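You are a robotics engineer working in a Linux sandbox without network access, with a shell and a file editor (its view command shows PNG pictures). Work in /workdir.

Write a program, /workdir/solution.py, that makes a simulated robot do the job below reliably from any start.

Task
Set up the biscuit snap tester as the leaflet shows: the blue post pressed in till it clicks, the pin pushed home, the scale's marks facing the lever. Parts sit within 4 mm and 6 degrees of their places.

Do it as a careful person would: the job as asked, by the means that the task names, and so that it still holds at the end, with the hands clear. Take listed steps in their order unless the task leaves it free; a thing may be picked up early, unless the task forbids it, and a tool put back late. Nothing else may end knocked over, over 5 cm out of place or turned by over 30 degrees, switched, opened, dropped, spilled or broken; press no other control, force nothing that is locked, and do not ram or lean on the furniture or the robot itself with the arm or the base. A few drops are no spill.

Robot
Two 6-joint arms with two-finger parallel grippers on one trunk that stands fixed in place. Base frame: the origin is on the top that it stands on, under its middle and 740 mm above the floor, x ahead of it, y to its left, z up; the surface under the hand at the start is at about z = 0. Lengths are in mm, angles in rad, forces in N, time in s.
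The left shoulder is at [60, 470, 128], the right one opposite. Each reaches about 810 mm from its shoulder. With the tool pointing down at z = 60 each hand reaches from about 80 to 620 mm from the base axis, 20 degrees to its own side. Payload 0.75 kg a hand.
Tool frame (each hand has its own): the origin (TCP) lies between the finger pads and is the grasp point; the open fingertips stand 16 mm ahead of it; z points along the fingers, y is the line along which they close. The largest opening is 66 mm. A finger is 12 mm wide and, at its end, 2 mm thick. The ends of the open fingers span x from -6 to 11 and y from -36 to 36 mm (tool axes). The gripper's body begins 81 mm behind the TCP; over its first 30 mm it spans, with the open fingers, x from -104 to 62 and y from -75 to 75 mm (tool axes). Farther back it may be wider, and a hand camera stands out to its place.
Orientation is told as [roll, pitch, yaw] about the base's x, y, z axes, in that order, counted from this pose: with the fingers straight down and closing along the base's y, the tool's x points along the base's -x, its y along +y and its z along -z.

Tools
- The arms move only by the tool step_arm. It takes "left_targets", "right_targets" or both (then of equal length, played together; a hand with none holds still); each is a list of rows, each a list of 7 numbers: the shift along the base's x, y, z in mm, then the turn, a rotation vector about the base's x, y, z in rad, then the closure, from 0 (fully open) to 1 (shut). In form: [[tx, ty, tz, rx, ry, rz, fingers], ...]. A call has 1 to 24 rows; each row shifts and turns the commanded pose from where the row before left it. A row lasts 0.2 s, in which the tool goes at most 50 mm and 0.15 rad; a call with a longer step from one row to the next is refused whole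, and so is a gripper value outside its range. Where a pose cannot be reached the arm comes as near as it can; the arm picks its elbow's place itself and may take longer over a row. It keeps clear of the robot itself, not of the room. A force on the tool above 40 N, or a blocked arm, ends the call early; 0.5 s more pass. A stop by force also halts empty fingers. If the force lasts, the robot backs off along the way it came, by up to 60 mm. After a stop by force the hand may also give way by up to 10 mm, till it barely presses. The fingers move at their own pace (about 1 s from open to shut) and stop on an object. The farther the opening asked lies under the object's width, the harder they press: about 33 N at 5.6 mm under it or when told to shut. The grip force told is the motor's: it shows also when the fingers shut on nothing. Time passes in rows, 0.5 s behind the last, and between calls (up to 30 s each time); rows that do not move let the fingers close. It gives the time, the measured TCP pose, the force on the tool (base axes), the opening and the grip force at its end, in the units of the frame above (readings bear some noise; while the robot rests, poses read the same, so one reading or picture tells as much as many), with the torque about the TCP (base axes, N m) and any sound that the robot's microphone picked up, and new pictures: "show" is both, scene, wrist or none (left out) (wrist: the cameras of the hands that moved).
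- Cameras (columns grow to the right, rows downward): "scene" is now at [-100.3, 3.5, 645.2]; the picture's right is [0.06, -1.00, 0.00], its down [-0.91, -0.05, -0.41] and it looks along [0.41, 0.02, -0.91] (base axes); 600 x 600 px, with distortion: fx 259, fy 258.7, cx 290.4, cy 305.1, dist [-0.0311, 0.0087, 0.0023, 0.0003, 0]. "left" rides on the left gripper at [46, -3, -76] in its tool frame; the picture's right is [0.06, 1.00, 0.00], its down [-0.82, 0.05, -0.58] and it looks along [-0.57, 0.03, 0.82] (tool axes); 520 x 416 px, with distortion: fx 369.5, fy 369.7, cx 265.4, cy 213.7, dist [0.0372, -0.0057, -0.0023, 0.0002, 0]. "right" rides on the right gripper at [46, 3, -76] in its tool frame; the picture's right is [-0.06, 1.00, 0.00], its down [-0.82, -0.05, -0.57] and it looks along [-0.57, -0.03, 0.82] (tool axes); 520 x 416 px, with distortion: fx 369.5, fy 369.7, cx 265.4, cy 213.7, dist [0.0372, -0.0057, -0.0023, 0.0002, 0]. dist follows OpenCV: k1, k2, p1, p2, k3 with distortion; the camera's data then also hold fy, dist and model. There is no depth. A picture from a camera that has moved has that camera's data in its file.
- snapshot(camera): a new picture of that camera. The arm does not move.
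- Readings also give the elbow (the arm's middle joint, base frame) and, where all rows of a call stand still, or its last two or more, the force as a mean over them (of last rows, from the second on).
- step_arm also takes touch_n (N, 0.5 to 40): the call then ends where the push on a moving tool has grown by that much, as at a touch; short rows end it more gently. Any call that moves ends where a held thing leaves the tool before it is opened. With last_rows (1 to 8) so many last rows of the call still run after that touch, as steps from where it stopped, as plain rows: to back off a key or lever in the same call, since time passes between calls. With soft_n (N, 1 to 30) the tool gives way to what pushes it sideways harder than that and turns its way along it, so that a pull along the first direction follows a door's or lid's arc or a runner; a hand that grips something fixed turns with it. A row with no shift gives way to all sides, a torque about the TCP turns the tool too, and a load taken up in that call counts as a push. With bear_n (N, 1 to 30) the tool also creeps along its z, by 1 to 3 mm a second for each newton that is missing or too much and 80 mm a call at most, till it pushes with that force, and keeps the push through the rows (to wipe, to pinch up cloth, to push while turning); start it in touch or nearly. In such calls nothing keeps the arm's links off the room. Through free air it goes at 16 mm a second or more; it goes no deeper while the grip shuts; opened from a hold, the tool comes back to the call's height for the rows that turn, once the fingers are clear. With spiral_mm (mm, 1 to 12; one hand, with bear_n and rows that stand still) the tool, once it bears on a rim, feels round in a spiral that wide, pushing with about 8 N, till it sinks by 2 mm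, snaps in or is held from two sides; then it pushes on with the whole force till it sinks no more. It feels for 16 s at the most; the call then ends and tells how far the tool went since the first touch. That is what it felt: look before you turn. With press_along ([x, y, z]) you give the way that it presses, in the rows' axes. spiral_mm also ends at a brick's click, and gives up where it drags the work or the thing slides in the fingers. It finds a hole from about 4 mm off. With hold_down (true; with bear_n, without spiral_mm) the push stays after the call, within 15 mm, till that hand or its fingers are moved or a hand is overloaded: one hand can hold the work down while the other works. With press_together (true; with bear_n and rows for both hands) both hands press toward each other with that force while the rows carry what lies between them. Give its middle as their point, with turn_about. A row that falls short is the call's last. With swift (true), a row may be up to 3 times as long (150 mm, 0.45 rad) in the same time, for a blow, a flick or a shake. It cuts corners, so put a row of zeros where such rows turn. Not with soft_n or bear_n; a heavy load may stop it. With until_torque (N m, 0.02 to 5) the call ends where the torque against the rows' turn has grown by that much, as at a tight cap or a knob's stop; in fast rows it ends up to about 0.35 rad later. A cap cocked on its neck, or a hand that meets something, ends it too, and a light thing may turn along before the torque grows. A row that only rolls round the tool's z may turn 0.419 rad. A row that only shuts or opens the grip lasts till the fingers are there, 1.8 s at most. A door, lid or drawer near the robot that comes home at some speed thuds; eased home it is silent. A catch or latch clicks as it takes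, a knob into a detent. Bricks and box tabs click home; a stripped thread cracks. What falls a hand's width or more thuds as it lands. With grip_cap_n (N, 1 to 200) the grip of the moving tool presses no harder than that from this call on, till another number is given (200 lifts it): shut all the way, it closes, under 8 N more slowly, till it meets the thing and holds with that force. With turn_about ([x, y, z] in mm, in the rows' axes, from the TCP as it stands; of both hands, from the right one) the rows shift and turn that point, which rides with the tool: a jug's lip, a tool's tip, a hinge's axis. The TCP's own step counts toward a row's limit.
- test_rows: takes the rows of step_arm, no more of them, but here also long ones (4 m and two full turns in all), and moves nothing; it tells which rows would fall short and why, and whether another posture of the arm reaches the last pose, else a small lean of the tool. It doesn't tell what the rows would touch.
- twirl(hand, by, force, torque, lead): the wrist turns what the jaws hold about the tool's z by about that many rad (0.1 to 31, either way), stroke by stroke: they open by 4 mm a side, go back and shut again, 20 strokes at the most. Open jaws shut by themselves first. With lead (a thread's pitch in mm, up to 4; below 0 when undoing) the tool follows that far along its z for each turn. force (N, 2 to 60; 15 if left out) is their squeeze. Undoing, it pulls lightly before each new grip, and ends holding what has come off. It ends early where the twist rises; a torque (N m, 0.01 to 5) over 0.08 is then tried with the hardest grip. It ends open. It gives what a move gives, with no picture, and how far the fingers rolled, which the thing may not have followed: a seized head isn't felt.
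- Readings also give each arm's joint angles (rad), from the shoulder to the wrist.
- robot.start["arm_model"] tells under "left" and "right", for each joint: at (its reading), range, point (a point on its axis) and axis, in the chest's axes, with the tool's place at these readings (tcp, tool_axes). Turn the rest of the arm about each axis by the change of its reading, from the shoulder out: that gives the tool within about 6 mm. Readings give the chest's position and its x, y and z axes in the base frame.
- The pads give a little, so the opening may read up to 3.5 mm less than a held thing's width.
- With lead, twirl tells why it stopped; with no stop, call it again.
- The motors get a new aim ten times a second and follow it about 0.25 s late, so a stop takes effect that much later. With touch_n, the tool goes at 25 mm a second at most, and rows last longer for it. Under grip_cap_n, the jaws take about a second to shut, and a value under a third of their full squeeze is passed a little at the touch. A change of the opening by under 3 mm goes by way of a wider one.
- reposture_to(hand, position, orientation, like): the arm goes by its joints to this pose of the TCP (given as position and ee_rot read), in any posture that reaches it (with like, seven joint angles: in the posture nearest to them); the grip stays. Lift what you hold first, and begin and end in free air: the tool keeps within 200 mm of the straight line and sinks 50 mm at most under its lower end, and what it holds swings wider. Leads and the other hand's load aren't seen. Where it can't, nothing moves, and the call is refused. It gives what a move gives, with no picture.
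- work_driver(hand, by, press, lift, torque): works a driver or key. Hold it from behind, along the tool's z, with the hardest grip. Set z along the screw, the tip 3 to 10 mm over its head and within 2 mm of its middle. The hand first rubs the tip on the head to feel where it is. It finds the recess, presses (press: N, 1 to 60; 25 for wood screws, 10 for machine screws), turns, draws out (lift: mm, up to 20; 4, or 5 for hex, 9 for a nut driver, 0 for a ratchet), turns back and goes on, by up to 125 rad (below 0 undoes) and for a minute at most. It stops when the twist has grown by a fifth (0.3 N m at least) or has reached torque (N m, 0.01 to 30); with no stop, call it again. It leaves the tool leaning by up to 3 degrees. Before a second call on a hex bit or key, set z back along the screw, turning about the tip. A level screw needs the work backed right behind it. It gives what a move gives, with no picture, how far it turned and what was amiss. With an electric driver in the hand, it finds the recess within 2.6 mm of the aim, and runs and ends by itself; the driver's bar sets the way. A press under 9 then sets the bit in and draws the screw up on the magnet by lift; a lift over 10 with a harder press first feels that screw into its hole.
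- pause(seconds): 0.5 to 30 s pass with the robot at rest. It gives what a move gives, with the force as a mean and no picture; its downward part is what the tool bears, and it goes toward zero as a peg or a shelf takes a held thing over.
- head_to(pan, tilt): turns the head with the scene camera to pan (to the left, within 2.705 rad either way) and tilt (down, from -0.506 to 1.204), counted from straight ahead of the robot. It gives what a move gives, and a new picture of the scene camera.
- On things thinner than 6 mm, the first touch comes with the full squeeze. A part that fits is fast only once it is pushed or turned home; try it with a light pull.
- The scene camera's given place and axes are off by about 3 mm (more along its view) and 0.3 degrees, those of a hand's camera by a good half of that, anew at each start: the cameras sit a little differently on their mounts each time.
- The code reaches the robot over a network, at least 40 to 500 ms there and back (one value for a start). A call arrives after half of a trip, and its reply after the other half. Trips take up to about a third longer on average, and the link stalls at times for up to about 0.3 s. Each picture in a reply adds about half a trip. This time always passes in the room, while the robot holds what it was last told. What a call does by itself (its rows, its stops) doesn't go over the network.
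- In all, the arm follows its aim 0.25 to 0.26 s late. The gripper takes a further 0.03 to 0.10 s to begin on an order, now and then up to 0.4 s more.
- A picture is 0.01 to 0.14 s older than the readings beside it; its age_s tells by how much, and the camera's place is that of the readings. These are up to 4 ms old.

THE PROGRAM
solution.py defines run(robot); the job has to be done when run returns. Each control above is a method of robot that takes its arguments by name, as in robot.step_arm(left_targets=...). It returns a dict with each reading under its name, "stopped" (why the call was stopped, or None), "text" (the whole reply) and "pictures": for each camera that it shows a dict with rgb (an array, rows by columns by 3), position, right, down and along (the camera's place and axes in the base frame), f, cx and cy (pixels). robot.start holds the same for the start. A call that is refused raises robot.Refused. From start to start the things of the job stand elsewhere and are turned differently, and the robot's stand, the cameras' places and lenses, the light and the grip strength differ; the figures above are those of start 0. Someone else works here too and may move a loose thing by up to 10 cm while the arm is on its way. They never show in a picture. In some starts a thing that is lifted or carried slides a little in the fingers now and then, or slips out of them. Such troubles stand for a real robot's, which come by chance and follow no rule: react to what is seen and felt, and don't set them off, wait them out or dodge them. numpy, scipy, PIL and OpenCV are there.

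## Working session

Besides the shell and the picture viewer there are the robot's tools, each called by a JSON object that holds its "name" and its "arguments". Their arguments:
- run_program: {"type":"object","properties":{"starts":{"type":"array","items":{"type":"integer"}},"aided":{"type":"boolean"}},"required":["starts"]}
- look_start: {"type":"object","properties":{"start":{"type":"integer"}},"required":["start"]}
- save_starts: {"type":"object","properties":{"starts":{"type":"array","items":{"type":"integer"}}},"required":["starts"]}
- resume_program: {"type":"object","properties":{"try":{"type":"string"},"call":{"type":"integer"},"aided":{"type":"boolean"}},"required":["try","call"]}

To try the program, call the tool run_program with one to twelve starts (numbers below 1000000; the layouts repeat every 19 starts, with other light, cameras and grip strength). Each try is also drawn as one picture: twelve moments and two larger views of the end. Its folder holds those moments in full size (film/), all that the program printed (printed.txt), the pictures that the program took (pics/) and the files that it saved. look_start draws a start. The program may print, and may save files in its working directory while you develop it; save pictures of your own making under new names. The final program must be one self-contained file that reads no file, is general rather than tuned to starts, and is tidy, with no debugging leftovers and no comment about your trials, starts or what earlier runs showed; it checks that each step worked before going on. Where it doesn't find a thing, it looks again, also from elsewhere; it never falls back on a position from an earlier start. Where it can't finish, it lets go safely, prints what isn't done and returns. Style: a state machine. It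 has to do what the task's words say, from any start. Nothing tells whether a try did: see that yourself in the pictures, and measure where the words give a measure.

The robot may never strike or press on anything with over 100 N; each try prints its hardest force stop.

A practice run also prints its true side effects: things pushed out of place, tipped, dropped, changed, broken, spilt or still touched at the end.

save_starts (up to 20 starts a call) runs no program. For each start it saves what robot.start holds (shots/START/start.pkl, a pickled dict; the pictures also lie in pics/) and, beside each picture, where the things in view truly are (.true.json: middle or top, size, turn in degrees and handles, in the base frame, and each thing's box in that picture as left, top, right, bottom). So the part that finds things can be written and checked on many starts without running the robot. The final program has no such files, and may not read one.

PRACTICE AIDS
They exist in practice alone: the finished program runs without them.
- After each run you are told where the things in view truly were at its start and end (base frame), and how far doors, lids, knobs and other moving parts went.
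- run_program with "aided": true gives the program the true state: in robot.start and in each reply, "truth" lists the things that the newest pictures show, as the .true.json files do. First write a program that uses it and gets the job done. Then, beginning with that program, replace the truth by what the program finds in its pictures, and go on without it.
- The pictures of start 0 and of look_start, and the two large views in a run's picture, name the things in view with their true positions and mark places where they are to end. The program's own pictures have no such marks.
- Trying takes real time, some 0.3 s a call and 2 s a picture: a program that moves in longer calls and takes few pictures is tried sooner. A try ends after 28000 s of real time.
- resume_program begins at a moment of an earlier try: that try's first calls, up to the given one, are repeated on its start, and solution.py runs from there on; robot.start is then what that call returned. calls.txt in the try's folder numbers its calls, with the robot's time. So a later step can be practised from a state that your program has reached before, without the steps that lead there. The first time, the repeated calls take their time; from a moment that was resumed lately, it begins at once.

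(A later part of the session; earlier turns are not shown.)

```bash
cd /workdir && cat src/30_vision.py src/40_belief.py src/45_world.py
```

```text
# ---------------------------------------------------------------- pictures

class Picture:
    """A camera picture, freed of its colour cast, with the maps that the searches use."""

    HUES = {"red": (2, 13, 0.36), "green": (135, 55, 0.28), "blue": (218, 25, 0.34), "brass": (44, 16, 0.5),
            "wood": (33, 15, 0.26)}
    BINS = 8

    def __init__(self, data):
        rgb = np.asarray(data["rgb"], np.float32)[..., :3]
        few = rgb[::4, ::4].reshape(-1, 3)
        grey = few[(few.min(1) > 0.68 * few.max(1)) & (few.min(1) > 15) & (few.max(1) < 245)]
        cast = np.median(grey / grey.mean(1, keepdims=True), 0) if len(grey) > 200 else np.ones(3)
        self.rgb = cv2.GaussianBlur(rgb / cast.astype(np.float32), (0, 0), 0.6)
        self.size = np.array(rgb.shape[1::-1])
        self.focal = np.array([data["f"], data.get("fy", data["f"])])
        self.centre = np.array([data["cx"], data["cy"]])
        self.lens = np.array(data.get("dist", np.zeros(5)), float)
        self.maps = {}

    def project(self, points):
        depth = np.maximum(points[..., 2], 1.0)
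        x, y = np.clip(points[..., 0] / depth, -2, 2), np.clip(points[..., 1] / depth, -2, 2)
        k1, k2, p1, p2, k3 = self.lens
        r = x * x + y * y
        return np.stack([x * k + 2 * p1 * x * y + p2 * (r + 2 * x * x),
                         y * k + 2 * p2 * x * y + p1 * (r + 2 * y * y)], -1) * self.focal + self.centre

    def rays(self, pixels):
        pixels = np.asarray(pixels, float)
        rays = np.concatenate([(pixels - self.centre) / self.focal, np.ones_like(pixels[..., :1])], -1)
        for _ in range(5):
            rays[..., :2] += (pixels - self.project(rays)) / self.focal
        return rays

    def within(self, pixels, border=3):
        return np.all((pixels >= border) & (pixels < self.size - border), -1)

    def colour(self, name):
        """How well each pixel suits a colour, from 0 to 1."""
        if name not in self.maps:
            hue, saturation, value = cv2.split(cv2.cvtColor(self.rgb + 3, cv2.COLOR_RGB2HSV))
            if name in self.HUES:
                middle, width, least = self.HUES[name]
                fit = (ramp(np.abs((hue - middle + 180) % 360 - 180), 1.3 * width, 0.8 * width)
                       * ramp(saturation, least - 0.1, least + 0.05))
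            else:
                table = np.percentile(value[::4, ::4], 35)
                fit = {"white": ramp(saturation, 0.38, 0.25) * ramp(value, 0.9 * min(table, 60), 1.5 * min(table, 60)),
                       "dark": ramp(saturation, 0.38, 0.25) * ramp(value, 150, 100),
                       "metal": np.ones_like(value)}[name]
            self.maps[name] = fit.astype(np.float32)
        return self.maps[name]

    def edges(self):
        """For each direction, how near each pixel is to an edge with that normal."""
        if "edges" not in self.maps:
            gx, gy = (cv2.Sobel(self.rgb, cv2.CV_32F, *d, scale=1 / 8) for d in ((1, 0), (0, 1)))
            layers = np.stack([contrast(gx * np.cos(a) + gy * np.sin(a), self.rgb)
                               for a in np.arange(self.BINS, dtype=np.float32) * np.pi / self.BINS])
            best = layers.max(0) + 1e-6
            layers = (best / (best + 0.04) * ramp(layers / best, 0.75, 0.93)).astype(np.float32)
            self.maps["edges"] = np.stack([cv2.GaussianBlur(cv2.dilate(v, np.ones((3, 3))), (0, 0), 1.2) for v in layers])
        return self.maps["edges"]


def contrast(slope, rgb):
    """Edge strength from a colour slope: relative to the brightness, with changes of hue counting more."""
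    light = slope.mean(-1)
    tint = ((slope - light[..., None]) ** 2).sum(-1)
    return np.sqrt(light ** 2 + 2 * tint) / (rgb.mean(-1) + 25)


def sample(image, pixels):
    pixels = pixels.astype(np.float32)
    return cv2.remap(image, pixels[..., 0], pixels[..., 1], cv2.INTER_LINEAR, borderMode=cv2.BORDER_REPLICATE)


class Outline:
    """The edges of a shape at the pose T (camera frame) as they should show in a picture."""

    def __init__(self, picture, shape, T, screens=(), most=500):
        self.picture, self.T = picture, T
        rows = shape.outline(inv(T)[:3, 3])
        points = carry(T, rows[0])
        pixels = picture.project(points)
        along = picture.project(points + 0.1 * rows[1] @ T[:3, :3].T) - pixels
        length = norm(along) * 10 * shape.PITCH
        keep = np.flatnonzero(picture.within(pixels) & (points[:, 2] > 20) & (length > 0.1))
        for screen, place, grow in screens:
            back = inv(place)
            keep = keep[~screen.hides(back[:3, 3], carry(back, points[keep]), grow)]
        self.share = len(keep) / max(len(points), 1)
        length = np.minimum(length[keep], 5)
        self.length = length.sum()
        step = max(self.length / most, 1.0)
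        keep = keep[np.flatnonzero(np.diff(np.r_[0, np.cumsum(length) // step]))]
        self.weight = self.length / max(len(keep), 1)
        self.local, self.tangent, out, self.colours, self.contour = (column[keep] for column in rows)
        self.pixels, self.normal = pixels[keep], unit(along[keep, ::-1] * [1, -1])
        outward = picture.project(points[keep] + 0.1 * out @ T[:3, :3].T) - self.pixels
        self.normal *= np.where((outward * self.normal).sum(1) < 0, -1, 1)[:, None]

    def slopes(self, T):
        """How far each edge point lies along its normal at the pose T, and how that changes with T."""
        points = carry(T, self.local)
        moved = ((self.picture.project(points) - self.pixels) * self.normal).sum(1)
        n = self.normal * self.picture.focal / points[:, 2:]
        n = np.c_[n, -(n * points[:, :2]).sum(1) / points[:, 2]]
        return moved, np.c_[n, np.cross(points - T[:3, 3], n)]

    def tint(self, pixels):
        """How well the picture has each edge's own colour at these pixels (one row for each edge point)."""
        fit = np.ones(pixels.shape[:2], np.float32)
        for name in set(self.colours):
            rows = self.colours == name
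            fit[rows] = sample(self.picture.colour(name), pixels[rows])
        return fit

    def crossings(self, reach):
        """Edges of the picture along each normal: their distances and their credit."""
        steps = np.arange(-reach - 3, reach + 3.1, 0.5)
        line = self.pixels[:, None] + steps[:, None] * self.normal[:, None]
        side = (self.normal[:, ::-1] * [1, -1])[:, None] * min(self.weight / 2.5, 1.5)
        rgb = sum(sample(self.picture.rgb, line + k * side) for k in (-1, 0, 1)) / 3
        slope = rgb[:, 6:-4] - rgb[:, 4:-6]
        sharp = contrast(slope, np.zeros(3))
        before, here, after = sharp[:, :-2], sharp[:, 1:-1], sharp[:, 2:]
        peak = (here > before) & (here >= after)
        where = steps[6:-6] + 0.25 * peak * (after - before) / np.maximum(2 * here - before - after, 1e-9)
        strength = contrast(slope, rgb[:, 5:-5])[:, 1:-1]
        tint = self.tint(line)
        inner, outer = tint[:, 2:-10], tint[:, 11:-1]
        vivid = (np.isin(self.colours, ("red", "green", "blue", "brass")) & self.contour)[:, None]
        credit = strength ** 2 / (strength ** 2 + 0.022 ** 2) * (0.15 + 0.85 * inner) * (1 - 0.5 * vivid * outer)
        return where, credit * peak

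    def best_shift(self, reach):
        """The shift of the whole outline, in pixels, that lays it best on the picture's edges."""
        picture, rows = self.picture, slice(None, None, max(len(self.pixels) // 120, 1))
        grid = np.arange(-(reach // 2) * 2, reach + 1, 2, dtype=int)
        shifts = np.stack(np.meshgrid(grid, grid), -1).reshape(-1, 2)
        normal = self.normal[rows]
        layer = np.round(np.arctan2(normal[:, 1], normal[:, 0]) * picture.BINS / np.pi).astype(int) % picture.BINS
        at = np.round(self.pixels[rows]).astype(int)[:, None] + shifts
        u, v = np.clip(at, 0, picture.size - 1).transpose(2, 0, 1)
        tint = np.ones(u.shape, np.float32)
        for name in set(self.colours[rows]):
            same = self.colours[rows] == name
            tint[same] = sample(picture.colour(name), at[same] - 2 * normal[same, None])
        score = np.where(picture.within(at, 0), picture.edges()[layer[:, None], v, u] * (0.2 + 0.8 * tint), 0.3)
        score = np.average(score, 0, np.where(self.contour[rows], 1, 0.5)) - 0.04 * (norm(shifts) / reach) ** 2
        return shifts[score.argmax()], score.max()


class Match:
    """A shape laid onto a picture's edges, starting at T and held to a prior pose by its covariance."""

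    SWELL = 0.3  # pixels by which blur may widen or narrow a whole contour

    def __init__(self, picture, shape, T, prior, cov, screens, widths=(3.0, 1.6, 0.9, 0.7)):
        self.T, self.score, self.length, self.share, self.surprise = T, 0.0, 0.0, 0.0, 0.0
        stiffness = np.linalg.inv(cov)
        for width in widths:
            outline = Outline(picture, shape, T, screens)
            if len(outline.pixels) < 12:
                return
            where, credit = outline.crossings(np.ceil(2.5 * width))
            trust = np.where(outline.contour, 1, 0.4) * outline.weight / 4
            for _ in range(4):
                moved, J = outline.slopes(T)
                gap = where - moved[:, None]
                near = credit * np.exp(-0.5 * (gap / width) ** 2)
                vote = (near * credit) ** 2
                miss = (vote * gap).sum(1) / (vote.sum(1) + 1e-12)
                weight = trust * near.max(1) / (near.max(1) + 0.15) / max(width, 0.8) ** 2
                swell = weight * outline.contour
                shared = J.T @ swell / (swell.sum() + 1 / self.SWELL ** 2)
                self.information = J.T @ (J * weight[:, None]) - np.outer(shared, J.T @ swell)
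                self.pull = J.T @ (weight * miss) - shared * (swell @ miss)
                step = np.linalg.solve(self.information + stiffness, self.pull - stiffness @ offset(T, prior))
                self.T, T = T, nudge(T, step)
        self.outline, self.miss, self.weight = outline, miss, weight
        self.hits = (credit * np.exp(-0.5 * (gap / 1.1) ** 2)).max(1)
        self.score, self.length, self.share = np.average(self.hits, weights=trust), outline.length, outline.share
        self.surprise = offset(self.T, prior) @ stiffness @ offset(self.T, prior)

    @property
    def merit(self):
        return self.score - 0.003 * self.surprise


def match(picture, shape, prior, cov, screens=()):
    """The best match of a shape near a prior pose (camera frame), searched as widely as cov asks."""
    best = Match(picture, shape, prior, prior, cov, screens)
    outline = Outline(picture, shape, prior, screens)
    if len(outline.pixels) < 12:
        return best
    draws = np.random.default_rng(0).standard_normal((24, 6)) @ np.linalg.cholesky(cov).T
    moves = np.array([picture.project(carry(nudge(prior, d), outline.local)) - outline.pixels for d in draws])
    sway = np.sqrt((moves.mean(1) ** 2).sum(1).mean())
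    warp = np.sqrt(((moves - moves.mean(1, keepdims=True)) ** 2).sum(2).mean())
    if sway + warp < 2.5:
        return best
    seeds = []
    for draw in [np.zeros(6)] + list(draws[:int(np.clip(4 * (warp - 1), 0, 24))]):
        T = nudge(prior, draw)
        middle, wanted = carry(T, outline.local.mean(0)), carry(prior, outline.local.mean(0))
        T[:3, 3] += wanted * middle[2] / wanted[2] - middle
        trial = Outline(picture, shape, T, screens, 200)
        if len(trial.pixels) >= 12:
            shift, score = trial.best_shift(int(np.clip(2.5 * sway, 6, 60)))
            T[:2, 3] += shift * middle[2] / picture.focal
            seeds.append((score, T))
    seeds.sort(key=lambda seed: -seed[0])
    return max([best] + [Match(picture, shape, T, prior, cov, screens, (4.0, 2.5, 1.5, 0.9, 0.7)) for _, T in seeds[:4]],
               key=lambda m: m.merit)


def camera_pose(data):
    left, _, right = np.linalg.svd(np.array([data["right"], data["down"], data["along"]]).T)
    return pose(data["position"], left @ right)


# ---------------------------------------------------------------- what is known

class Belief:
    """The poses of a tree of named frames, with one joint covariance. The frame None is the robot's base frame."""

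    def __init__(self):
        self.parent, self.local, self.drive, self.rows = {}, {}, {}, {}
        self.cov = np.zeros((0, 0))

    def put(self, name, parent, T, cov):
        """Sets a frame anew, forgetting what was known of it."""
        if name not in self.rows:
            self.rows[name] = slice(len(self.cov), len(self.cov) + 6)
            self.cov = np.pad(self.cov, (0, 6))
        rows = self.rows[name]
        self.cov[rows], self.cov[:, rows] = 0, 0
        self.cov[rows, rows] = cov
        self.parent[name], self.local[name], self.drive[name] = parent, T, np.eye(4)

    def pose(self, name, frame=None):
        if frame is not None:
            return inv(self.pose(frame)) @ self.pose(name)
        return np.eye(4) if name is None else self.pose(self.parent[name]) @ self.local[name] @ self.drive[name]

    def slopes(self, name, frame):
        """How the pose of one frame in another changes with the errors of all frames."""
        H = np.zeros((6, len(self.cov)))
        point, back = self.pose(name)[:3, 3], self.pose(frame)[:3, :3].T
        for node, sign in ((name, 1), (frame, -1)):
            while node is not None:
                above = self.pose(self.parent[node])
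                R, arm = back @ above[:3, :3], back @ ((above @ self.local[node])[:3, 3] - point)
                H[:, self.rows[node]] += sign * np.block([[R, skew(arm) @ R], [0 * R, R]])
                node = self.parent[node]
        return H

    def doubt(self, name, frame):
        H = self.slopes(name, frame)
        return H @ self.cov @ H.T

    def loosen(self, name, cov):
        self.cov[self.rows[name], self.rows[name]] += cov

    def fade(self, name, keep, cov):
        """Lets a passing error die away toward zero, with cov as its usual size."""
        rows = self.rows[name]
        self.local[name] = nudge(np.eye(4), keep * offset(self.local[name], np.eye(4)))
        self.cov[rows] *= keep
        self.cov[:, rows] *= keep
        self.loosen(name, (1 - keep ** 2) * cov)

    def attach(self, name, parent):
        """Lets a frame ride on another from now on."""
        change = np.eye(len(self.cov))
        change[self.rows[name]] = self.slopes(name, parent)
        self.cov = change @ self.cov @ change.T
        self.local[name], self.parent[name] = self.pose(name, parent), parent

    def fuse(self, name, frame, seen, information, pull=0):
        """Takes in a measurement of one frame's pose in another."""
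        start, step = dict(self.local), np.zeros(len(self.cov))
        for _ in range(3):
            H = self.slopes(name, frame)
            gain = self.cov @ H.T @ np.linalg.inv(np.eye(6) + information @ H @ self.cov @ H.T)
            step = gain @ (pull + information @ (offset(seen, self.pose(name, frame)) + H @ step))
            self.local = {node: nudge(start[node], step[rows]) for node, rows in self.rows.items()}
        self.cov = self.cov - gain @ information @ H @ self.cov
        self.cov = (self.cov + self.cov.T) / 2


class World(Belief):
    """The belief, with the shapes of the things in it."""

    ON_TABLE = (1, 1, 0.01, 0.01, 0.01, 1)

    def __init__(self):
        super().__init__()
        self.put("mast", None, np.eye(4), spread(0, 0))

    def things(self, skip=()):
        return [name for name in self.rows if kind_of(name) in SHAPES and name not in skip]

    def stand(self, name, T, shift, angle):
        """Puts a thing on the table, known to within a shift (mm) and a turn (degrees)."""
        self.put(name, None, T, spread((shift, shift, 0.15), (0.1, 0.1, angle)))

    def room(self, poses, balls, skip=(), enough=40.0):
        """For each pose, the least gap between the balls that ride on it and the things, up to enough."""
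        poses = np.asarray(poses)
        points = balls[:, :3] @ np.swapaxes(poses[..., :3, :3], -1, -2) + poses[..., None, :3, 3]
        radii = np.broadcast_to(balls[:, 3], points.shape[:-1])
        gaps = np.full(radii.shape, enough)
        for name in self.things(skip):
            shape, local = SHAPES[kind_of(name)], carry(inv(self.pose(name)), points)
            near = np.maximum(shape.low - local, local - shape.high).max(-1) < gaps + radii
            if near.any():
                gaps[near] = np.minimum(gaps[near], shape.distance(local[near]) - radii[near])
        return gaps.min(-1)


def lowest(poses, balls):
    """For each pose, the height over the table of the balls that ride on it."""
    return (poses[..., 2, :3] @ balls[:, :3].T - balls[:, 3]).min(-1) + poses[..., 2, 3]
```

```bash
cd /workdir && cat src/50_arm.py src/60_plan.py src/70_eyes.py
```

```text
# ---------------------------------------------------------------- moving an arm

class Stopped(Exception):
    """A move ended early."""


class Arm:
    """An arm with its hand and camera. Its joints stick, so each is ordered past its goal by a lead that is learnt."""

    PLAY = np.array([2.5, 16, 8, 3, 4.5, 2]) / 1000  # the usual lead
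    JOLT = np.array([0.7, 1.5, 1.5, 1, 1.2, 1]) / 1000  # the error of a small step
    SLANT = (1.5, 1.0, 1.0, 3.5, 2.0, 3.5)  # degrees by which a joint's reading may be off
    FLEX = spread(0.5, 0.25)  # what posture and load add to that
    SUBSETS = np.array(list(product((False, True), repeat=6))[1:])

    def __init__(self, robot, world, side):
        self.robot, self.world, self.side, self.camera = robot, world, side, side + " camera"
        self.sign = 1 if side == "left" else -1
        self.chain = Chain((60, 470 * self.sign, 128))
        self.nodes = [f"{side} joint {k}" for k in range(6)] + [side + " palm"]
        doubts = [spread(0.2, 0.1 + axis * slant) for axis, slant in zip(Chain.AXES, self.SLANT)] + [spread(1.5, 0.2)]
        for node, parent, link, cov in zip(self.nodes, [None] + self.nodes, self.chain.links, doubts):
            world.put(node, parent, link, cov)
        world.loosen(self.nodes[0], spread(5, 0.3))
        world.put(side, self.nodes[-1], np.eye(4), self.FLEX)
        world.put("stand " + side, None, pose(self.chain.shoulder * (1, 1, 0)), spread(0, 0))
        self.q = self.order = self.chain.joints(self.read_pose(robot.start))
        self.edges = np.array([-self.PLAY, self.PLAY])
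        self.closure, self.load, self.calibrated, self.parked = 0.0, None, False, False
        self.take(robot.start)
        mount = inv(self.read_pose(robot.start)) @ camera_pose(robot.start["pictures"][side])
        world.put(self.camera, side, mount, spread(2, 0.2))

    def read_pose(self, reply):
        axes = Rotation.from_euler("xyz", reply[self.side + "_ee_rot"]).as_matrix()
        return pose(reply[self.side + "_position"], axes @ DOWN)

    def take(self, reply):
        q = self.chain.joints(self.read_pose(reply))
        self.world.fade(self.side, np.exp(-0.01 - 1.5 * norm(q - self.q)), self.FLEX)
        self.q, self.reply, self.width = q, reply, reply[self.side + "_width"]
        for node, axis, angle in zip(self.nodes, Chain.AXES, q):
            self.world.drive[node] = turn(axis * angle)

    @property
    def pose(self):
        return self.world.pose(self.side)

    def frames(self, q):
        """Where the joints and the tool truly are at the joint readings q."""
        links = [self.world.local[node] for node in self.nodes]
        return self.chain.frames(q, links[:-1] + [links[-1] @ self.world.local[self.side]])

    def solve(self, goal):
        """The joint readings at which the tool truly is at the goal, or nearest to it."""
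        q = self.chain.nearest(goal)
        for _ in range(3):
            q = self.chain.nearest(goal @ inv(self.frames(q)[-1]) @ self.chain.tool(q))
        return q

    def jacobian(self, point):
        axes = [(T[:3, :3] @ axis, T[:3, 3]) for T, axis in zip(self.frames(self.q), Chain.AXES)]
        return np.array([np.r_[np.cross(axis, point - origin), axis] for axis, origin in axes]).T

    def balls(self):
        """Balls in the tool frame that cover the hand and its load."""
        balls = hand_balls(round(self.width))
        if self.load:
            extra = part_balls(kind_of(self.load))
            balls = np.r_[balls, np.c_[carry(self.world.pose(self.load, self.side), extra[:, :3]), extra[:, 3]]]
        return balls

    def send(self, orders, pace=1.0, rest=2, **options):
        """Plays joint orders as rows of tool steps."""
        rows, aim = [], self.chain.tool(self.order)
        for order in orders:
            tools = [self.chain.tool(q) for q in np.linspace(self.order, order, 9)]
            steps = np.array([offset(b, a) for a, b in zip(tools, tools[1:])])
            count = int(8 * max(norm(steps[:, :3]).max() / 42, norm(steps[:, 3:]).max() / 0.135) / pace) + 1
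            for q in np.linspace(self.order, order, count + 1)[1:]:
                rows.append([*offset(self.chain.tool(q), aim).tolist(), self.closure])
                aim = self.chain.tool(q)
            self.order = order
        rows += [[0.0] * 6 + [self.closure]] * rest
        for first in range(0, len(rows), 24):
            self.take(self.robot.step_arm(**{self.side + "_targets": rows[first:first + 24]}, **options))
            if self.reply["stopped"]:
                self.order, self.edges = self.q, np.array([-self.PLAY, self.PLAY])
                raise Stopped(self.reply["stopped"])

    def lead(self, step):
        return np.where(step > 1e-4, self.edges[1], np.where(step < -1e-4, self.edges[0], self.edges.mean(0)))

    def follow(self, path, pace=1.0, free=True):
        """Goes through joint readings. In free air, what is left between order and reading renews the leads."""
        path, self.parked = [self.q] + list(path), False
        orders = []
        for start, end in zip(path, path[1:]):
            ahead = start + self.lead(end - start)
            if np.abs(ahead - (orders[-1] if orders else self.order)).max() > 0.004:
                orders.append(ahead)
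            orders.append(ahead + end - start)
        self.send(orders, pace)
        if free:
            self.learn(path[-1] - path[-2], self.q - path[-2], np.ptp(path, axis=0).max() > 0.1)

    def learn(self, wanted, moved, far):
        lead = self.order - self.q
        for j in np.flatnonzero(np.abs(wanted) > 1e-4):
            way, side = np.sign(wanted[j]), int(wanted[j] > 0)
            self.edges[side, j] = lead[j] + (0 if moved[j] * way > 0.0008 else 0.12 * way * self.PLAY[j])
            if far or self.edges[1, j] - self.edges[0, j] < self.PLAY[j]:
                self.edges[1 - side, j] = self.edges[side, j] - 1.7 * way * self.PLAY[j]
        if far:
            drift = 0.3 * self.edges.mean(0)
            self.order, self.edges = self.order - drift, self.edges - drift

    def glide(self, *goals, pace=1.0, free=True):
        """Takes the tool through poses along straight lines."""
        path = []
        for start, goal in zip((self.pose,) + goals, goals):
            step = offset(goal, start)
            count = int(norm(step[:3]) / 40) + 1
            path += [self.solve(nudge(start, step * (k + 1) / count)) for k in range(count)]
        self.follow(path, pace, free)

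    def trim(self, tip, goal, tolerance, tries=6, slant=None):
        """Brings a frame that rides on the tool to a goal, within tolerances (mm, degrees) along the goal's axes.

        Joints that would have to turn back are left still where the others can do their work. With a slant, the
        sideways error counts as it will be after a move along that direction to the goal's level.
        """
        weights = np.kron(np.eye(2), goal[:3, :3].T)
        if slant is not None:
            slant = weights[:3, :3] @ slant
            weights[:2] -= np.outer(slant[:2] / slant[2], weights[2])
        weights /= (np.array(tolerance) * (1, 1, 1, DEG, DEG, DEG))[:, None]
        for left in range(tries, -1, -1):
            T = self.pose @ tip
            error = weights @ offset(goal, T)
            if np.abs(error).max() < 1 or not left:
                return np.abs(error).max()
            J, lead, options = weights @ self.jacobian(T[:3, 3]), self.order - self.q, []
            for used in self.SUBSETS:
                step = np.zeros(6)
                step[used] = np.linalg.solve(J[:, used].T @ J[:, used] + 30 * np.eye(used.sum()), J[:, used].T @ error)
                step = np.clip(self.q + step, Chain.LOW - Chain.SPARE, Chain.HIGH + Chain.SPARE) - self.q
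                jolt = used * np.hypot(self.JOLT, 0.12 * (self.lead(step) - lead))
                options.append((norm(error - J @ step) ** 2 + 0.5 * ((J * jolt) ** 2).sum(), step * used))
            self.follow([self.q + min(options, key=lambda option: option[0])[1]])

    def open(self, width):
        """Opens the fingers with the joints at ease."""
        self.closure = float(np.clip(1 - width / 66, 0, 1))
        self.send([], rest=3)

    def shut(self, force):
        self.closure = 1.0
        self.send([], rest=4, grip_cap_n=force)

    def ease(self):
        self.send([self.q + self.edges.mean(0)], rest=0)

    def gaps(self, path, skip):
        """For joint readings along a path, how near the arm, the hand and its load come to anything."""
        frames = np.array([self.frames(q) for q in path])
        forearm = np.array([(0, 0, z, 35) for z in range(-240, 0, 60)])
        return np.min([self.world.room(frames[:, -1], self.balls(), skip), lowest(frames[:, -1], self.balls()),
                       self.world.room(frames[:, 3], forearm, skip)], 0)

    def travel(self, goal, margin=24):
        """Goes to a pose in free air: up, across and down, no higher than the things on the way ask for."""
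        skip, balls, best = [self.load, "stand " + self.side], self.balls(), None
        for pull, height in sorted(product((0, 70, 150), range(30, 300, 25)), key=sum):
            ends = [pose(max(height - lowest(T, balls), 0) * Z) @ T for T in (self.pose, goal)]
            inward = [unit(self.chain.wrist(T) * (1, 1, 0)) * np.clip(norm(self.chain.wrist(T)[:2]) - 230, 0, pull)
                      for T in ends]
            corners = [self.q] + [self.solve(pose(-way) @ T) for T, way in zip(ends, inward)] + [self.solve(goal)]
            path = np.concatenate([np.linspace(a, b, int(np.abs(b - a).max() / 0.06) + 2)
                                   for a, b in zip(corners, corners[1:])])
            gaps = self.gaps(path, skip)
            gone = np.cumsum(np.r_[0, norm(np.diff([self.chain.tool(q)[:3, 3] for q in path], axis=0))])
            asked = np.minimum(margin, np.minimum(gaps[0] + 0.25 * gone, gaps[-1] + 0.25 * (gone[-1] - gone)) - 4)
            if best is None or (gaps - asked).min() > best[0] + 1:
                best = (gaps - asked).min(), corners
            if best[0] >= -1:
                break
        corners = best[1]
        self.follow([b for a, b, c in zip(corners, corners[1:], corners[2:]) if min(norm(b - a), norm(c - b)) > 0.02]
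                    + corners[-1:])

    def park(self):
        if not self.parked:
            self.travel(pose((280, 490 * self.sign, 250), DOWN))
            self.parked = True


# ---------------------------------------------------------------- which hand, which hold, which way

@dataclass
class Move:
    """One pick and place. The part goes to its seat, or to a spot on the table if it needs another hand or hold."""

    arm: object
    hold: Hold
    spot: np.ndarray
    cost: float


class Planner:
    RELAY = 3.0  # what setting a part down on the way costs

    def __init__(self, world, arms):
        self.world, self.arms = world, arms

    def seat(self, step):
        return self.world.pose(step.host) @ pose(step.seat)

    def costs(self, part, places, choices, fine=False, around=True):
        """What it costs to hold a part at some places, by place, arm, twin and hold."""
        twins = KINDS[kind_of(part)].twins
        tools = np.asarray(places)[:, None, None] @ twins[:, None] @ np.array([hold.T for hold in choices])
        lean = np.arctan2(-tools[..., 2, 0], -tools[..., 2, 2]) / DEG
        cost = (lean / 45) ** 2 + 8 * tools[..., 2, 1] ** 2 + np.where(tools[..., 2, 2] < -0.6, 0, np.inf)
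        if fine:
            cost += 2 * ramp(lean, 10, 45) ** 2 + 8 * ramp(lean, 0, -45) ** 1.5
        cost = np.stack([cost + np.maximum(arm.chain.strain(tools), arm.chain.strain(pose(30 * Z) @ tools))
                         for arm in self.arms], 1)
        for k, hold in enumerate(choices):
            balls, fit = hand_balls(hold.width + 4), np.isfinite(cost[..., k]).any(1)
            poses, crowding = tools[:, :, k][fit], np.zeros(fit.shape)
            body = balls[balls[:, 3] > 10]
            tips, rest = np.where(lowest(poses, balls) > 1.2, 10.0, 0), lowest(poses, body)
            if around:
                tips = np.minimum(tips, self.world.room(poses, balls, [part], 10.0))
                rest = np.minimum(rest, self.world.room(poses, body, [part], 20.0))
            crowding[fit] = np.where((tips > 0.5) & (rest > 3), 2 * ramp(tips, 10, 0) ** 2 + 2 * ramp(rest, 20, 3) ** 2, np.inf)
            cost[..., k] += crowding[:, None]
        return cost

    def spots(self, part):
        """Free places on the table where the part can stand, with a cost for tight ones."""
        kind = kind_of(part)
        fallen = kind not in ("pin", "carrier") and self.world.pose(part)[2, 2] < 0.7
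        places = np.array([pose((x, y, 0)) @ T for rest in RESTS[kind][:None if fallen else 1]
                           for T in headings(kind, rest, 30 if fallen else 20)
                           for x, y in product(range(70, 460, 35), range(-350, 351, 35))])
        gaps = self.world.room(places, part_balls(kind), [part], 45.0)
        return places[gaps > 22], ramp(gaps[gaps > 22], 45, 22)

    def plan(self, step, arm=None):
        """The next move that brings a part toward its seat, or None."""
        kind = KINDS[kind_of(step.part)]
        extra = np.array([hold.cost for hold in kind.holds])
        picks = self.costs(step.part, [self.world.pose(step.part)], kind.holds)[0] + extra
        if arm:
            picks += np.array([0 if other is arm else 1 for other in self.arms])[:, None, None]
        onward = self.costs(step.part, [self.seat(step)], kind.holds, fine=True)[0].min(1)
        stops = np.full(onward.shape, -1)
        if (picks + onward[:, None]).min() > self.RELAY + 1:
            spots, tight = self.spots(step.part)
            onward, stops = self.relays(step.part, picks.min(1), onward, spots, tight)
        total = picks + onward[:, None]
        a, twin, k = np.unravel_index(total.argmin(), total.shape)
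        if np.isinf(total.min()):
            return None
        hold = Hold(kind.twins[twin] @ kind.holds[k].T, kind.holds[k].width, 0)
        return Move(self.arms[a], hold, spots[stops[a, k]] if stops[a, k] >= 0 else None, total.min())

    def relays(self, part, picks, direct, spots, tight):
        """For each arm and hold, the cost of the way on with up to two stops, and the spot of the first stop."""
        choices = KINDS[kind_of(part)].holds
        extra = np.array([hold.cost for hold in choices])
        there, checked = self.costs(part, spots, choices, around=False).min(2), set()
        while True:
            onward, stops, tables = direct, np.full(direct.shape, -1), []
            for _ in range(2):
                afresh = (there + onward + extra).reshape(len(spots), -1)
                through = there + (afresh.min(1) + tight + self.RELAY)[:, None, None]
                tables.append((stops.ravel(), afresh.argmin(1)))
                stops = np.where(through.min(0) < direct, through.argmin(0), -1)
                onward = np.minimum(through.min(0), direct)
            first = stops.ravel()[(picks + onward).argmin()]
            later, best = tables[1]
            unchecked = list({first, later[best[first]]} - checked - {-1}) if first >= 0 else []
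            if not unchecked:
                return onward, stops
            there[unchecked] = self.costs(part, spots[unchecked], choices).min(2)
            checked.update(unchecked)


# ---------------------------------------------------------------- looking with the hands

class Sight:
    """One picture, in which known things are looked for near their believed places."""

    FLOOR = spread(0.12, 0.12)  # no picture is trusted further than this

    def __init__(self, world, camera, data, screens=()):
        self.world, self.camera, self.picture, self.fixed = world, camera, Picture(data), list(screens)

    def screens(self, name):
        """The things that may hide some of a thing."""
        shape, found = SHAPES[kind_of(name)], list(self.fixed)
        target = carry(self.world.pose(name, self.camera), shape.middle)
        for other in self.world.things([name, "mast"]):
            screen, place = SHAPES[kind_of(other)], self.world.pose(other, self.camera)
            shares = np.linspace(0.05, 1, 20)
            if (screen.distance(carry(inv(place), shares[:, None] * target)) < shares * shape.radius + 10).any():
                found.append((screen, place, 0.5))
        return found

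    def find(self, name, slack=0):
        """The best match of a thing; slack (its parent's axes) widens the search."""
        axes = np.kron(np.eye(2), self.world.pose(self.world.parent[name], self.camera)[:3, :3])
        cov = 2 * self.world.doubt(name, self.camera) + spread(0.4, 0.2) + axes @ (slack * np.eye(6)) @ axes.T
        return match(self.picture, SHAPES[kind_of(name)], self.world.pose(name, self.camera), cov, self.screens(name))

    def trust(self, name, found):
        lever = np.eye(6)
        lever[:3, 3:] = skew(found.T[:3, :3] @ found.outline.local.mean(0))
        soften = np.linalg.inv(np.eye(6) + found.information @ lever @ self.FLOOR @ lever.T)
        self.world.fuse(name, self.camera, found.T, soften @ found.information, soften @ found.pull)

    def see(self, name, slack=None, least=0.55):
        """Whether the thing shows where it is believed, or else within slack of there. What shows is taken in."""
        found = self.find(name)
        if slack is not None and found.merit < 0.9:
            other = self.find(name, slack)
            if other.merit > max(found.merit + 0.04, least):
                self.world.loosen(name, slack)
                found = other
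        good = found.merit > least and found.length > 60
        if good:
            self.trust(name, found)
        return good


def glance(arm):
    """A new picture from an arm's camera."""
    arm.send([], rest=1, show="wrist")
    hand = (fingers(round(arm.width)), arm.world.pose(arm.side, arm.camera), 1.0)
    return Sight(arm.world, arm.camera, arm.reply["pictures"][arm.side], [hand])


def viewpoint(arm, point, distance, lean=-10, unlike=()):
    """A free tool pose from which the camera looks at a point, turned away from earlier ones; None if there is none."""
    spot = arm.world.pose(arm.camera, arm.side)[:3, 3] + distance * rot(-30 * DEG * Y) @ Z
    yaws, leans = np.array(list(product(range(0, 360, 15), range(-25, 30, 10)))).T
    tools = np.array([pose(point, rot(Z * a * DEG) @ DOWN @ rot(-Y * b * DEG)) @ pose(-spot) for a, b in zip(yaws, leans)])
    cost = arm.chain.strain(tools) + ((leans - lean) / 25) ** 2 + 0.2 * norm(arm.chain.joints(tools) - arm.q)
    cost += np.where(np.minimum(arm.world.room(tools, arm.balls()), lowest(tools, arm.balls())) > 25, 0, np.inf)
    cost += sum(2 * ramp(tools[:, :3, 0] @ T[:3, 0], 0.2, 1) for T in unlike)
    return tools[cost.argmin()] if np.isfinite(cost.min()) else None
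```

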